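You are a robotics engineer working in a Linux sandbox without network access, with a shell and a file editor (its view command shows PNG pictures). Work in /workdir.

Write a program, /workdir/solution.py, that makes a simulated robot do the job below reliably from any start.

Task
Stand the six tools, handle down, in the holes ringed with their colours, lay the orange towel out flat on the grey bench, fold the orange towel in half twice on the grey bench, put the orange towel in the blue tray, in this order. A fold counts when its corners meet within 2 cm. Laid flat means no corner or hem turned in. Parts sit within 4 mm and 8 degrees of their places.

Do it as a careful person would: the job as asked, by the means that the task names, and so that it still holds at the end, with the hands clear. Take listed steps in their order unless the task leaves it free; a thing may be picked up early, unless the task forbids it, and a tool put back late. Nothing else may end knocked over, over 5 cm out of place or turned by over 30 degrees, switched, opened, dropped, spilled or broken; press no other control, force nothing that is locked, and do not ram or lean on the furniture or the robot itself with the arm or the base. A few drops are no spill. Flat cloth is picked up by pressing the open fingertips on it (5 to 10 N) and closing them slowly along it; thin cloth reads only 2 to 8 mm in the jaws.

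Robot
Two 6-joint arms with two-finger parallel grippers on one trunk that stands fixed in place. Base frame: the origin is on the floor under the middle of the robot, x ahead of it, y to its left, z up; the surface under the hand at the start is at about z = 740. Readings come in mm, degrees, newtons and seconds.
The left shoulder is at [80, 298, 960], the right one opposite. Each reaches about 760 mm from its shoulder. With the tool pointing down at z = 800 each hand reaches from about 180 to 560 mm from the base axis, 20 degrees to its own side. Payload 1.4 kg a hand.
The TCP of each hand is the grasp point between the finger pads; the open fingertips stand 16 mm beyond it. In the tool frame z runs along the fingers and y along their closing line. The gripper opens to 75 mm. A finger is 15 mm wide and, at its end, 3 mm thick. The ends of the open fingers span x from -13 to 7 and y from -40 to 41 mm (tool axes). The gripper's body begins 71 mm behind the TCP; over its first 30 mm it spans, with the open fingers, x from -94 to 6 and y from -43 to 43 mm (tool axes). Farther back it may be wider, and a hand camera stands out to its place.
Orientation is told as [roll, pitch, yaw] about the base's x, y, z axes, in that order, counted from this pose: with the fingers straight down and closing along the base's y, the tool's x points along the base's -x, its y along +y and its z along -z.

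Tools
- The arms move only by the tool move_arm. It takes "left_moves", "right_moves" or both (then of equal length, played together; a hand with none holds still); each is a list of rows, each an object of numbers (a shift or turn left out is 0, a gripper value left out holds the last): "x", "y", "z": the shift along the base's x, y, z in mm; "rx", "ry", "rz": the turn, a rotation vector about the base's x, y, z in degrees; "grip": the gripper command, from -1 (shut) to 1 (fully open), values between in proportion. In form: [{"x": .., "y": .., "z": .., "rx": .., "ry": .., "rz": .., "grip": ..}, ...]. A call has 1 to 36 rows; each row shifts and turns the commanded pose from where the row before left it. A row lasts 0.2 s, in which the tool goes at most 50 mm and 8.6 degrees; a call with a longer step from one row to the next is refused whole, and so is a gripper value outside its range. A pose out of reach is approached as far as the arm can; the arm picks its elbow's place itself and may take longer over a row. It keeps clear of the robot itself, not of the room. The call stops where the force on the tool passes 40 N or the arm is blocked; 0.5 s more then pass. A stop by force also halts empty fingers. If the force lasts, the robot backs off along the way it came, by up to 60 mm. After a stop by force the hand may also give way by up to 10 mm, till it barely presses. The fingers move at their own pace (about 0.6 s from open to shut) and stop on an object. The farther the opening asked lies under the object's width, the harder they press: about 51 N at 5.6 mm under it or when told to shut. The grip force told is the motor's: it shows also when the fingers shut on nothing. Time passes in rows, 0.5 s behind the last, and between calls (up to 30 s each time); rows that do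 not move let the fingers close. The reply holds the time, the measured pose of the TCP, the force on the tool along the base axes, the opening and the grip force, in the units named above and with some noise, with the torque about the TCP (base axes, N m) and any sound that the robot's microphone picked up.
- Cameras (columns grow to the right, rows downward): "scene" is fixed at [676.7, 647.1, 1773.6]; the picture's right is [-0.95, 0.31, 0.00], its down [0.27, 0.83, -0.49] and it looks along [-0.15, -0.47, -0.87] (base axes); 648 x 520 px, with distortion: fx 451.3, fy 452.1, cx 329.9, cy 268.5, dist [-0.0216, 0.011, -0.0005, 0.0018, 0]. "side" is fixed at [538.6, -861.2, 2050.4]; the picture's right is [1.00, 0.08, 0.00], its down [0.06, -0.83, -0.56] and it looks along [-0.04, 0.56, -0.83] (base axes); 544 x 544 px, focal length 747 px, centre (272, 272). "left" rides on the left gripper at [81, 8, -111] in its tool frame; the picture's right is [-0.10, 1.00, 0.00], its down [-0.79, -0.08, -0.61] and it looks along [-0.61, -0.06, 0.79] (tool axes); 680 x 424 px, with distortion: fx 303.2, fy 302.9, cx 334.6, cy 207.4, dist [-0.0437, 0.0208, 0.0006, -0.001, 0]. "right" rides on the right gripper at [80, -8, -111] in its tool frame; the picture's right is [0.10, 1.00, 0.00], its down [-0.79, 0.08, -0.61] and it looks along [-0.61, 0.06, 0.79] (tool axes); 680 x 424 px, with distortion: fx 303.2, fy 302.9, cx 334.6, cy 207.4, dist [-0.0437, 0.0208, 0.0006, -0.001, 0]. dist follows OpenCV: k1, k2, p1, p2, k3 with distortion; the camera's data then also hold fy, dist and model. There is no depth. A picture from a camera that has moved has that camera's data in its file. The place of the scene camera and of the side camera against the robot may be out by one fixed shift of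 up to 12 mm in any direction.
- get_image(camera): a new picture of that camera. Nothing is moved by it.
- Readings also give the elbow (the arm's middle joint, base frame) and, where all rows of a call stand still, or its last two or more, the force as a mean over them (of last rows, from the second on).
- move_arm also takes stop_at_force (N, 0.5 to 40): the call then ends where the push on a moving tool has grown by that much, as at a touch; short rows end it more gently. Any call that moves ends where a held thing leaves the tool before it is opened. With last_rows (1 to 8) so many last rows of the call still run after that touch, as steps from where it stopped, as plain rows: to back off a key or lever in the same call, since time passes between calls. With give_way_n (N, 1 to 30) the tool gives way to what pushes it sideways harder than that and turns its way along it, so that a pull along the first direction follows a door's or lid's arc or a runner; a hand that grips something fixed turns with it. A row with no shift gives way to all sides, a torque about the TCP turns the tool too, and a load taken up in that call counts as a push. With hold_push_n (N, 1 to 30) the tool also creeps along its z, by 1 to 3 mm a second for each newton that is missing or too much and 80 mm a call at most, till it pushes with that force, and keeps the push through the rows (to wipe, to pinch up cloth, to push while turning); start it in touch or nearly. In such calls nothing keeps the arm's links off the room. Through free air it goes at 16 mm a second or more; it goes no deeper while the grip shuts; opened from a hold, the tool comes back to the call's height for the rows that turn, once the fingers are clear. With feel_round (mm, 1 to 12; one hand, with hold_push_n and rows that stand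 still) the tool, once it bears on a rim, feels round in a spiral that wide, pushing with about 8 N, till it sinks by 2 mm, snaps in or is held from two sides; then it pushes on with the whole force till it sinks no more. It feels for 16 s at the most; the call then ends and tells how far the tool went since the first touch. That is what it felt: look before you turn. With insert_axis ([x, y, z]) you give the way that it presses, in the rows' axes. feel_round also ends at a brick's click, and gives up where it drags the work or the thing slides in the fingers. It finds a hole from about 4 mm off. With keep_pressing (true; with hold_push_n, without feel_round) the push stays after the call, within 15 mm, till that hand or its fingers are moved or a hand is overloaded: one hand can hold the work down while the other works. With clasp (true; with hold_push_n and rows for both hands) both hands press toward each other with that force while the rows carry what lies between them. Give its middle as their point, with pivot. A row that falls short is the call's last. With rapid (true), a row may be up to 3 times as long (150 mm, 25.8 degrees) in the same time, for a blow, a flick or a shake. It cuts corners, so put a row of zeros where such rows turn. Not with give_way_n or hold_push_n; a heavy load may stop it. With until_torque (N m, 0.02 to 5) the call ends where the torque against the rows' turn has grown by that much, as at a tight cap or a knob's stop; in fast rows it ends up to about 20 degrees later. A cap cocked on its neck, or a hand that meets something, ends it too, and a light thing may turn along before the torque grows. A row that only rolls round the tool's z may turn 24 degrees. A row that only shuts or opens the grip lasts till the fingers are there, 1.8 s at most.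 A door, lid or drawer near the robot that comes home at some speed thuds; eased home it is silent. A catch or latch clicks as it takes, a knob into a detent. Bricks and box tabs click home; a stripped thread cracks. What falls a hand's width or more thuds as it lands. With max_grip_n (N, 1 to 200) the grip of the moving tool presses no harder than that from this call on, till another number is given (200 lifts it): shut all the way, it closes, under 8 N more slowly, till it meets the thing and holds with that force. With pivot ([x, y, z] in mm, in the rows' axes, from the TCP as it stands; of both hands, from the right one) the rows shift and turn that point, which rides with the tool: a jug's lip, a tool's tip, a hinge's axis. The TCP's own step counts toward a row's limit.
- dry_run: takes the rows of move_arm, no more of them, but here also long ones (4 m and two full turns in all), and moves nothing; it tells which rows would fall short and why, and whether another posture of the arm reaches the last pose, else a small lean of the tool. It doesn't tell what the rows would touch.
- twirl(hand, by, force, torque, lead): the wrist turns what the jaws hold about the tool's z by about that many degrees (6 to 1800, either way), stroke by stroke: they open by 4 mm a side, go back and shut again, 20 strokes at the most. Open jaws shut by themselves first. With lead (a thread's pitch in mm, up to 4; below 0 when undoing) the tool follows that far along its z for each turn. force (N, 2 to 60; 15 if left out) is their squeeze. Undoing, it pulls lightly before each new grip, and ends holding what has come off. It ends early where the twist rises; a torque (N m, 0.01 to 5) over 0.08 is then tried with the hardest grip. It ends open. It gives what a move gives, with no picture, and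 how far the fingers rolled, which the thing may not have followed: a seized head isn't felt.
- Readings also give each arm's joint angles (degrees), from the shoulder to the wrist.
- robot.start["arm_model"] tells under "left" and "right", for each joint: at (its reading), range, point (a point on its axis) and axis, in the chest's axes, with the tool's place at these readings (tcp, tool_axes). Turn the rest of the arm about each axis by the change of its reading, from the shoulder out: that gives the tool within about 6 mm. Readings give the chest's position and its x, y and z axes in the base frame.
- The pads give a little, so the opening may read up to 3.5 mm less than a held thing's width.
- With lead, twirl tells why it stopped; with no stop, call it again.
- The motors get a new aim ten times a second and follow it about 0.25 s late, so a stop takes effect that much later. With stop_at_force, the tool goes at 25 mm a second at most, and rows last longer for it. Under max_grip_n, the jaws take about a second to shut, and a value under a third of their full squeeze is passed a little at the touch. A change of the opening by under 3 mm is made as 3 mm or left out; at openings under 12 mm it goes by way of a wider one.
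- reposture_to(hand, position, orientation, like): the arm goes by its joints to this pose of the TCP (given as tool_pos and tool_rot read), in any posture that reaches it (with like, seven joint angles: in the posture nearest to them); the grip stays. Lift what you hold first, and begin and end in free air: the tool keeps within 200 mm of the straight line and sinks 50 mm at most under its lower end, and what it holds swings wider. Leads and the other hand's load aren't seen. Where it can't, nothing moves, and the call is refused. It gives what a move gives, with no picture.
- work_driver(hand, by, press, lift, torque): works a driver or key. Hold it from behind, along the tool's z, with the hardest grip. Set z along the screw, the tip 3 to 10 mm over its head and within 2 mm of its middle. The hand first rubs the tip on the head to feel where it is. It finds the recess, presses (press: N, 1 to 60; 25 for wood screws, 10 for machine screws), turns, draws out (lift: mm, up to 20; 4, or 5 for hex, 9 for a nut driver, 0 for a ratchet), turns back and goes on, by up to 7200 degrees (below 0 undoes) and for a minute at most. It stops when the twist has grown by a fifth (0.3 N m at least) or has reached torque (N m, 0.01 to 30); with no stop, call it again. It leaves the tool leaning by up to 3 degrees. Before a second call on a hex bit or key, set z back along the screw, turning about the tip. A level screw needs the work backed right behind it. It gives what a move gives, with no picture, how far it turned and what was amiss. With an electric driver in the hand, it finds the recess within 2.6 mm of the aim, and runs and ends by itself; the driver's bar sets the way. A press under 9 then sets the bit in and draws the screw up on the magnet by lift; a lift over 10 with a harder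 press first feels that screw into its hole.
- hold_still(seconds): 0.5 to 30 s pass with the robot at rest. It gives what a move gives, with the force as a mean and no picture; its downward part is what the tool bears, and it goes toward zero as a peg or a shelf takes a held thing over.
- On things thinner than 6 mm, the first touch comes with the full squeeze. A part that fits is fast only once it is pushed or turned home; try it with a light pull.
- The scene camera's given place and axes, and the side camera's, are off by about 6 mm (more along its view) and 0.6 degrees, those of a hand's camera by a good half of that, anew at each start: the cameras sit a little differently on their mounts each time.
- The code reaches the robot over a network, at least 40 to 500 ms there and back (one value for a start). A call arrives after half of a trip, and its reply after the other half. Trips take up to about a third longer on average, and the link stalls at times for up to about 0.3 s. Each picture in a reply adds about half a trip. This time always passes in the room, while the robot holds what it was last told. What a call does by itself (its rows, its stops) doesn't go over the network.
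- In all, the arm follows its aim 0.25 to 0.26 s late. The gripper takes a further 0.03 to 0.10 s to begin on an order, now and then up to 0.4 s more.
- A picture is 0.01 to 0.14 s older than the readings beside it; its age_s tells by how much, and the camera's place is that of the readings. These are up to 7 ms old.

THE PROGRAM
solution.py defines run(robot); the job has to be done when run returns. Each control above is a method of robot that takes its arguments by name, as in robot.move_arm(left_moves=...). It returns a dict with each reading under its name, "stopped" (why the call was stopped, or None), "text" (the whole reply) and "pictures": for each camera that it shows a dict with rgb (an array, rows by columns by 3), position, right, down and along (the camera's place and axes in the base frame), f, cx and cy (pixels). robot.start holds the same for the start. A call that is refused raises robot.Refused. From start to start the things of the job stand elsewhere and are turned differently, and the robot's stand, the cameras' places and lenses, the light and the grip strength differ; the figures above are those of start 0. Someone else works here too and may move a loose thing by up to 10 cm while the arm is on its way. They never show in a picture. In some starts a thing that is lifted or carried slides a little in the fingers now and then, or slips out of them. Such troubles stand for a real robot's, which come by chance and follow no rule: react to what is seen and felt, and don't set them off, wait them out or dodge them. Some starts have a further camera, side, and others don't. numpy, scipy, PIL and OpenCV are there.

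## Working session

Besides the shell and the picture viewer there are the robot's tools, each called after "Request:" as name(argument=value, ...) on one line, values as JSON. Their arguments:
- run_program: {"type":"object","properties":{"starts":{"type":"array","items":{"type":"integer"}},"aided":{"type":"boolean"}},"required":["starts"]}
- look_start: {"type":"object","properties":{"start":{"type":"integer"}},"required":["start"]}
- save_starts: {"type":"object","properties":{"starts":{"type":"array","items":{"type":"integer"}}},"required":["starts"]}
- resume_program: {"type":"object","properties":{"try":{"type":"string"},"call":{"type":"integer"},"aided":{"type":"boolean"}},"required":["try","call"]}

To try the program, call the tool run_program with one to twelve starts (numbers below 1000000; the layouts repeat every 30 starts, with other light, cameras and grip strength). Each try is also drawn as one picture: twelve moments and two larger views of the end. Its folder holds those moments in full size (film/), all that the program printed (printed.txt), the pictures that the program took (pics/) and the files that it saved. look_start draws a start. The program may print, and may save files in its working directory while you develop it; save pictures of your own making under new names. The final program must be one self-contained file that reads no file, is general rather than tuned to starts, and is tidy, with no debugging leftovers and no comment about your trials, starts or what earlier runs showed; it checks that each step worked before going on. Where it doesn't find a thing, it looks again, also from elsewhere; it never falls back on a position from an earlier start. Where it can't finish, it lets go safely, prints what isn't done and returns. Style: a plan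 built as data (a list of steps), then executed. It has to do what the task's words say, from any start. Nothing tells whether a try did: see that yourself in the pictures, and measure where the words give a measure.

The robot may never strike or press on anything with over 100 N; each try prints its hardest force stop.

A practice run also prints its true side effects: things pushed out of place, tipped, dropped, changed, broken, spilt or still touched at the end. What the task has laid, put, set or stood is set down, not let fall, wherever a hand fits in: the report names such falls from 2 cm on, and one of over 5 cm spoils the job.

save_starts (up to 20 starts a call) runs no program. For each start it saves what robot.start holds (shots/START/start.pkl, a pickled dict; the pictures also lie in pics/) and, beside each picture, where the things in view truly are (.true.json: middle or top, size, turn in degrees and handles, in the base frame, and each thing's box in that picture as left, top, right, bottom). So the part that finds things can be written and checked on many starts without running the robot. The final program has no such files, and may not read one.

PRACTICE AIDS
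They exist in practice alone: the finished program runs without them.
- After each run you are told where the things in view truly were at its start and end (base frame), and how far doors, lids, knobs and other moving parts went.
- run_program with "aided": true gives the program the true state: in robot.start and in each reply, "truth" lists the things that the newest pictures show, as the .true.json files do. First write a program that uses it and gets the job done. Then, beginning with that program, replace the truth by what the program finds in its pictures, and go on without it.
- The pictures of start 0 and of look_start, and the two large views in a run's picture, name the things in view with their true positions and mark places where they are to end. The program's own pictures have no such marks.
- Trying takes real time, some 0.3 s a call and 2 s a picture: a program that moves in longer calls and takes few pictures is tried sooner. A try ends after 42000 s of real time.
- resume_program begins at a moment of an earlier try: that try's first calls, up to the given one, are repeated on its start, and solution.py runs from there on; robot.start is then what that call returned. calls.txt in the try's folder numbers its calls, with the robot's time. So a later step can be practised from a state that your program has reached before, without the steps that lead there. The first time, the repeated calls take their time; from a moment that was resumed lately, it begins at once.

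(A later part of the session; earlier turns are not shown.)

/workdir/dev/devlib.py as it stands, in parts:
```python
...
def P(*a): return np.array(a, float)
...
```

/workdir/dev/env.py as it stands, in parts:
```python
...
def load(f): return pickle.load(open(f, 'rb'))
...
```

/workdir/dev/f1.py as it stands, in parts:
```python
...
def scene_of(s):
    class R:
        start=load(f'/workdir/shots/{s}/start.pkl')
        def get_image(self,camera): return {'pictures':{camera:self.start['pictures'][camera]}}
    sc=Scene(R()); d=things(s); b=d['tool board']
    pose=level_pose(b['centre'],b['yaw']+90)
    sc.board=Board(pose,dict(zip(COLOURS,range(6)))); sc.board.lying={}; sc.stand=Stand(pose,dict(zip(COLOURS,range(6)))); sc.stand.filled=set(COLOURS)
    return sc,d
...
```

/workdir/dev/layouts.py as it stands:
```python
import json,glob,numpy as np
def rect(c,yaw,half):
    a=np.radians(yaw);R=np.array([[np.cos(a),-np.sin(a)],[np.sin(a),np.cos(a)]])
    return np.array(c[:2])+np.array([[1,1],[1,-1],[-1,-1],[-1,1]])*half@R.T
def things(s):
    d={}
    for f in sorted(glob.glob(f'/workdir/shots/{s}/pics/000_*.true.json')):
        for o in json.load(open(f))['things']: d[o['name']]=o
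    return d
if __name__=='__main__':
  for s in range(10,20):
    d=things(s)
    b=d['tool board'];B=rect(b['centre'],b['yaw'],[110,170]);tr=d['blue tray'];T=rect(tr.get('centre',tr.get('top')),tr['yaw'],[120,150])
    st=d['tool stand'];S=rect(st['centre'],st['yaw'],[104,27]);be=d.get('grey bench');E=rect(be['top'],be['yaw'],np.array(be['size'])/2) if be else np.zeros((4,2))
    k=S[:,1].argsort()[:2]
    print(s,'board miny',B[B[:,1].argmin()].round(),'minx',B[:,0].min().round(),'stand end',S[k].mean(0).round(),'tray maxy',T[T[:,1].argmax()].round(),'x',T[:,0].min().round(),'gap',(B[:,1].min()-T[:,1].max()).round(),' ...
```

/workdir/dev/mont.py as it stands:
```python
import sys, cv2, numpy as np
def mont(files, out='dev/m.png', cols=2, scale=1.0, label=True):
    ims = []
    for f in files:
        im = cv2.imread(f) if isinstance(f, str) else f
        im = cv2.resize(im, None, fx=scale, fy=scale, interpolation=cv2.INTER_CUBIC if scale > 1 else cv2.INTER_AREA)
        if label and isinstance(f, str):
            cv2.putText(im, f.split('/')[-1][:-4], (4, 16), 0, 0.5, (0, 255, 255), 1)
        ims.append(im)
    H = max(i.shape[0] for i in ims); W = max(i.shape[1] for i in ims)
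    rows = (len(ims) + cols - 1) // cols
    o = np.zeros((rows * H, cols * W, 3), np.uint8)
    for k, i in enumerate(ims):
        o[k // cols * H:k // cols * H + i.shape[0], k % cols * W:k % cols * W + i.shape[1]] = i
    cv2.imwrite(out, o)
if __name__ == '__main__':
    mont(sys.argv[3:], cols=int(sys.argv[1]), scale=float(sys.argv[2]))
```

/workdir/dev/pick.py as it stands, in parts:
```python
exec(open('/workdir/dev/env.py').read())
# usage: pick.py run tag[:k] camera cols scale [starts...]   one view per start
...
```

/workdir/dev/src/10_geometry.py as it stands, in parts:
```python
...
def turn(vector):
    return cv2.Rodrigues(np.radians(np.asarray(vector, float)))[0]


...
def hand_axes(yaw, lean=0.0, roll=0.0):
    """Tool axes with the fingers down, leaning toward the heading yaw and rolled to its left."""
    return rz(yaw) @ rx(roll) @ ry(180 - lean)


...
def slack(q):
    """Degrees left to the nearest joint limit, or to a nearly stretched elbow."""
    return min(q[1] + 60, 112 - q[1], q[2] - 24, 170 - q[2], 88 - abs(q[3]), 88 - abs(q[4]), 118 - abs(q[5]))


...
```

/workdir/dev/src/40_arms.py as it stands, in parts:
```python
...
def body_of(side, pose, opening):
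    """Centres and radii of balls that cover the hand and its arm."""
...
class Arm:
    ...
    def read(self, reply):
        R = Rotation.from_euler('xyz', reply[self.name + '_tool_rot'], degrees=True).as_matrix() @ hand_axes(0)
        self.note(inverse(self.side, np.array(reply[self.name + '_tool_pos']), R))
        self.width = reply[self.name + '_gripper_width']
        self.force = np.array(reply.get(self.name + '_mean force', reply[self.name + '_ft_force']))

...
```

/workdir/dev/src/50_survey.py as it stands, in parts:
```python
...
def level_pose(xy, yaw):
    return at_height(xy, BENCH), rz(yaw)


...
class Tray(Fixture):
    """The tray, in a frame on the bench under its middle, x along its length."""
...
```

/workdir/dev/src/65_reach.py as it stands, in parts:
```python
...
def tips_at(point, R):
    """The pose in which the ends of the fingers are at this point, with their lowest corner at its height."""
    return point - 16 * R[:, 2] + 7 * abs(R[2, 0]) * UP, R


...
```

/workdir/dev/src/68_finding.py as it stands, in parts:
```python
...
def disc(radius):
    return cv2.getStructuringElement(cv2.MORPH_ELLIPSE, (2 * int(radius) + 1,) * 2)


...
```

View /workdir/dev/m.png

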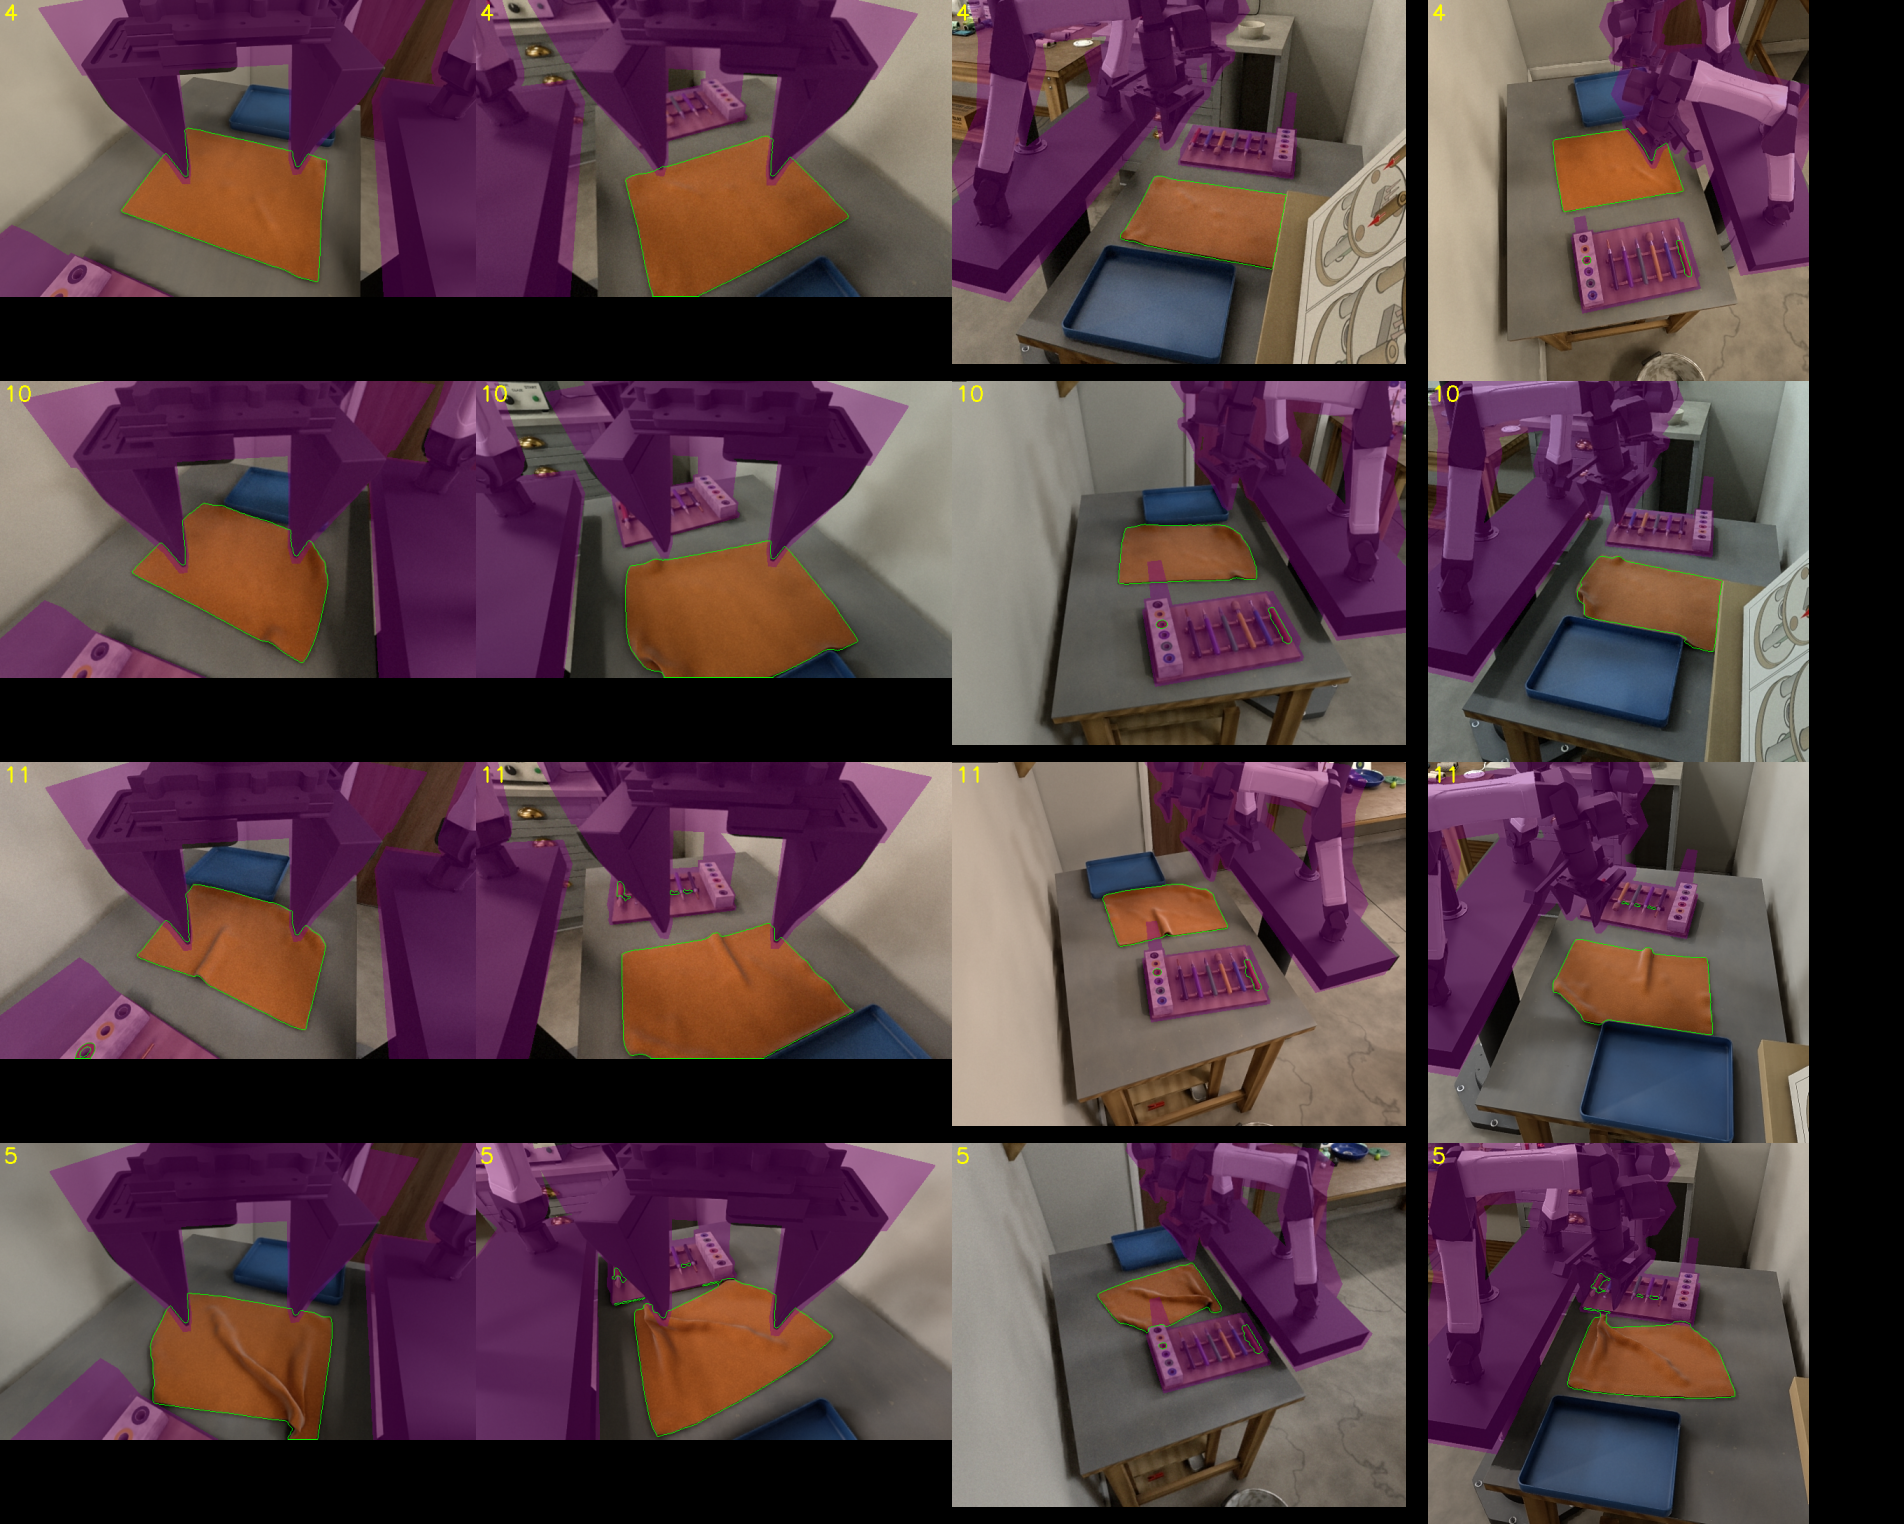

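```bash
cd /workdir/dev; cat > k1.py <<'EOF'
exec(open('/workdir/dev/f1.py').read().split("if __name__")[0])
import itertools
def lean_axes(yaw, lean, roll):  # roll: fingers toward -y
    return turn(-roll*np.array([1,0,0.]))@hand_axes(yaw,lean)
for s,y0 in ((8,-88),(5,-58),(4,5)):
    sc,d=scene_of(s); L,R=sc.rig.left,sc.rig.right
    sc.tray=Tray(level_pose((480,y0-315),0))
    for x0 in (255,275,295):
      for gap in (165,):
        out=[]
        for name,y,z,rolls,op in (('pinch',y0+135,0,(0,),54),('apex',y0+50,120,(-10,0,10),8),('end',y0-60,22,(10,20,30),8),('end2',y0-115,22,(10,20,30),8),('free',y0-105,40,(10,20,30),50)):
            best=(-99,)
            for yr,yl in itertools.product((-15,0,15),repeat=2):
              if name=='pinch' or (yr,yl)==ys:
                for lr,ll,ro in itertools.product((-8,0,6,12,20),(-28,-21,-14,-7,0,8),rolls):
                    pr=tips_at(P(x0+18,y,740+z),lean_axes(yr,lr,0 if name=='pinch' else 10)); pl=tips_at(P(x0+18+gap,y,740+z),lean_axes(yl,ll,ro))
                    sl=min(R.slack(pr),L.slack(pl))
                    if sl<4: continue
                    room=min(sc.room(R,pr,op,pl),sc.room(L,pl,op,pr))
                    sco=min(room,14)-0.15*(abs(yr)+abs(yl))-0.05*(abs(lr)+abs(ll)+ro)
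                    if sco>best[0]: best=(sco,yr,yl,lr,ll,ro,int(room),int(sl))
            if name=='pinch': ys=best[1:3]
            out.append((name,best[1:]))
        print(s,y0,x0,gap,out)
EOF
python3 k1.py
```

```text
8 -88 255 165 [('pinch', (0, 0, 0, 8, 0, -1, 44)), ('apex', (0, 0, 12, 8, 10, 0, 24)), ('end', (0, 0, 6, 8, 30, 1, 33)), ('end2', ()), ('free', (0, 0, 6, 8, 30, 1, 6))]
8 -88 275 165 [('pinch', (0, 0, 12, 8, 0, 0, 41)), ('apex', (0, 0, 12, 8, 10, 0, 13)), ('end', (0, 0, 6, 8, 30, 0, 22)), ('end2', ()), ('free', ())]
8 -88 295 165 [('pinch', (0, 0, 20, 0, 0, 3, 10)), ('apex', ()), ('end', (0, 0, 6, 8, 30, 0, 6)), ('end2', ()), ('free', ())]
5 -58 255 165 [('pinch', (0, 0, 0, 8, 0, -1, 39)), ('apex', (0, 0, 20, 0, 10, 2, 13)), ('end', (0, 0, 6, 8, 30, 1, 43)), ('end2', (0, 0, 6, 8, 30, 0, 22)), ('free', (0, 0, 6, 8, 30, 0, 26))]
5 -58 275 165 [('pinch', (15, 0, 6, -7, 0, 4, 14)), ('apex', (15, 0, 12, 8, 10, 0, 24)), ('end', (15, 0, 12, 0, 30, 1, 11)), ('end2', (15, 0, 6, 8, 30, -1, 6)), ('free', (15, 0, 6, 8, 30, -1, 12))]
5 -58 295 165 [('pinch', (0, 0, 20, 0, 0, 3, 23)), ('apex', (0, 0, 12, 8, 10, 0, 13)), ('end', (0, 0, 6, 8, 30, 0, 24)), ('end2', ()), ('free', ())]
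4 5 255 165 [('pinch', (0, 15, 0, -14, 0, 8, 19)), ('apex', (0, 15, 6, -7, 10, 4, 12)), ('end', (0, 15, 0, 8, 10, 0, 34)), ('end2', (0, 15, 6, 8, 30, 0, 46)), ('free', (0, 15, 12, -7, 30, 5, 20))]
4 5 275 165 [('pinch', (0, 0, 6, -7, 0, 3, 23)), ('apex', (0, 0, 12, 8, 10, 0, 15)), ('end', (0, 0, 12, -7, 30, 5, 14)), ('end2', (0, 0, 6, 8, 30, 0, 37)), ('free', (0, 0, 6, 8, 30, 1, 39))]
4 5 295 165 [('pinch', (0, 0, 20, 0, 0, 3, 32)), ('apex', (0, 0, 20, 8, 10, -1, 21)), ('end', (0, 0, 20, 0, 30, 4, 24)), ('end2', (0, 0, 6, 8, 30, 0, 27)), ('free', (0, 0, 6, 8, 30, 0, 30))]
```

```bash
cd /workdir/dev; cat > k2.py <<'EOF'
exec(open('/workdir/dev/f1.py').read().split("if __name__")[0])
import itertools
def lean_axes(yaw, lean, roll):  # roll: fingers toward -y
    return turn(-roll*np.array([1,0,0.]))@hand_axes(yaw,lean)
for s,y0 in ((8,-88),(5,-58),(4,5)):
    sc,d=scene_of(s); L,R=sc.rig.left,sc.rig.right
    sc.tray=Tray(level_pose((480,y0-315),0))
    for x0 in (265,):
      for gap in (256,):
        for name,y,z,rolls,op in (('hang',y0+140,392,(-40,-20,0,20),8),('mid',y0+40,355,(-40,-20,0,20,40),8),('mid2',y0-30,260,(-20,0,20,40,55),8),('apex',y0-100,170,(-20,0,20,40,55),8),('over',y0,100,(-30,-15,0,15),8),('end',y0+80,22,(-25,-15),8),('free',y0+125,45,(-25,-15),50)):
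            opts={}
            for arm,x in ((L,x0+20),(R,x0+20+gap)):
                o=[]
                for yaw,lean,ro in itertools.product((-15,0,15),(-14,-7,0,7,14,22,30,40,52,64,76),rolls):
                    p=tips_at(P(x,y,740+z),lean_axes(yaw,lean,ro))
                    if arm.slack(p)>5 and sc.room(arm,p,op)>8: o.append((0.15*abs(yaw)+0.05*(abs(lean)+abs(ro)),(yaw,lean,ro),body_of(arm.side,p,op)))
                opts[arm]=sorted(o,key=lambda a:a[0])[:60]
            best=(-99,)
            for (cl,nl,(a,ra)),(cr,nr,(b,rb)) in itertools.product(opts[L],opts[R]):
                if 20-cl-cr<best[0]: continue
                room=(cdist(a,b)-ra[:,None]-rb).min()-6
                sco=min(room,20)-cl-cr
                if sco>best[0]: best=(sco,nl,nr,int(room))
            print(s,y0,name,best[1:],len(opts[L]),len(opts[R]))
EOF
time python3 k2.py
```

```text
8 -88 hang ((0, 22, 20), (0, 52, -40), 54) 28 20
8 -88 mid ((0, 22, 20), (0, 40, -20), 43) 59 45
8 -88 mid2 ((0, 7, 20), (0, 22, -20), 23) 60 60
8 -88 apex ((0, 0, 20), (0, 14, -20), 32) 60 60
8 -88 over ((0, 0, 0), (0, 14, -15), 27) 53 60
8 -88 end ((0, 0, -15), (0, 7, -25), 26) 14 32
8 -88 free ((0, 0, -15), (0, 14, -25), 24) 25 31
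5 -58 hang ((0, 22, 20), (0, 52, -40), 54) 31 14
5 -58 mid ((0, 14, 20), (0, 30, -40), 45) 60 42
5 -58 mid2 ((0, 7, 20), (0, 22, -20), 23) 60 59
5 -58 apex ((0, 0, 20), (0, 14, -20), 32) 60 60
5 -58 over ((0, 0, 0), (0, 14, -15), 26) 60 60
5 -58 end ((0, 0, -15), (0, 14, -25), 24) 18 28
5 -58 free ((0, 0, -15), (0, 14, -25), 22) 26 29
4 5 hang ((0, 40, 0), (0, 64, -40), 36) 32 6
4 5 mid ((0, 14, 20), (0, 52, -20), 21) 60 29
4 5 mid2 ((0, 30, 0), (0, 30, -20), 22) 60 47
4 5 apex ((0, 0, 20), (0, 14, -20), 32) 60 60
4 5 over ((0, 0, 0), (0, 14, -30), 23) 60 60
4 5 end ((-15, 7, -15), (15, 22, -15), 21) 20 21
4 5 free ((0, 14, -15), (0, 30, -25), 20) 27 20
real	0m4.511s
user	0m3.963s
sys	0m0.372s
```

```bash
cd /workdir/dev; cat > r1.py <<'EOF'
exec(open('/workdir/dev/env.py').read())
def creases(view):
    inner = cv2.erode((view.towel & (view.free > 0)).astype(np.uint8), disc(3), borderValue=0).astype(np.float32)
    level = np.log(view.rgb.astype(np.float32).sum(2) + 10)
    fine, coarse = (cv2.GaussianBlur(level * inner, (0, 0), s) / (cv2.GaussianBlur(inner, (0, 0), s) + 1e-6) for s in (1.5, 4.5))
    return abs(fine - coarse) * inner
ims=[]
for f in sorted(glob.glob('/workdir/runs/048_start*/d*_after.pkl')):
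    s=f.split('start')[1].split('/')[0]
    if s not in ('0','3','4','6','9','10'): continue
    out=[]
    for v in load(f)[:2]:
        c=creases(v); out.append([int((c>t).sum()) for t in (0.03,0.05,0.08)])
        im=v.rgb[...,::-1].copy(); im[...,0]=np.maximum(im[...,0],np.clip((c-0.02)*6000,0,255).astype(np.uint8)); im[...,1]=np.where(c>0.05,255,im[...,1])
        im=np.ascontiguousarray(cv2.rotate(im,cv2.ROTATE_180)[150:,120:580]); cv2.putText(im,s,(5,28),0,1,(0,255,255),2); ims.append(im)
    print(s,f[-14:],out)
mont(ims,'/workdir/dev/m.png',4,1.0)
EOF
python3 r1.py
```

```text
0 d010_after.pkl [[2250, 740, 194], [2338, 1006, 520]]
10 d010_after.pkl [[977, 211, 35], [1394, 614, 222]]
3 d008_after.pkl [[246, 0, 0], [1067, 34, 0]]
3 d011_after.pkl [[665, 181, 42], [3717, 1699, 627]]
4 d008_after.pkl [[271, 39, 5], [457, 3, 0]]
6 d008_after.pkl [[5660, 3432, 1763], [5666, 3011, 1318]]
6 d011_after.pkl [[1101, 433, 190], [1147, 408, 162]]
6 d016_after.pkl [[3784, 2857, 2159], [4776, 3195, 2058]]
6 d019_after.pkl [[1459, 1034, 706], [377, 236, 131]]
9 d010_after.pkl [[607, 83, 3], [2131, 753, 354]]
```

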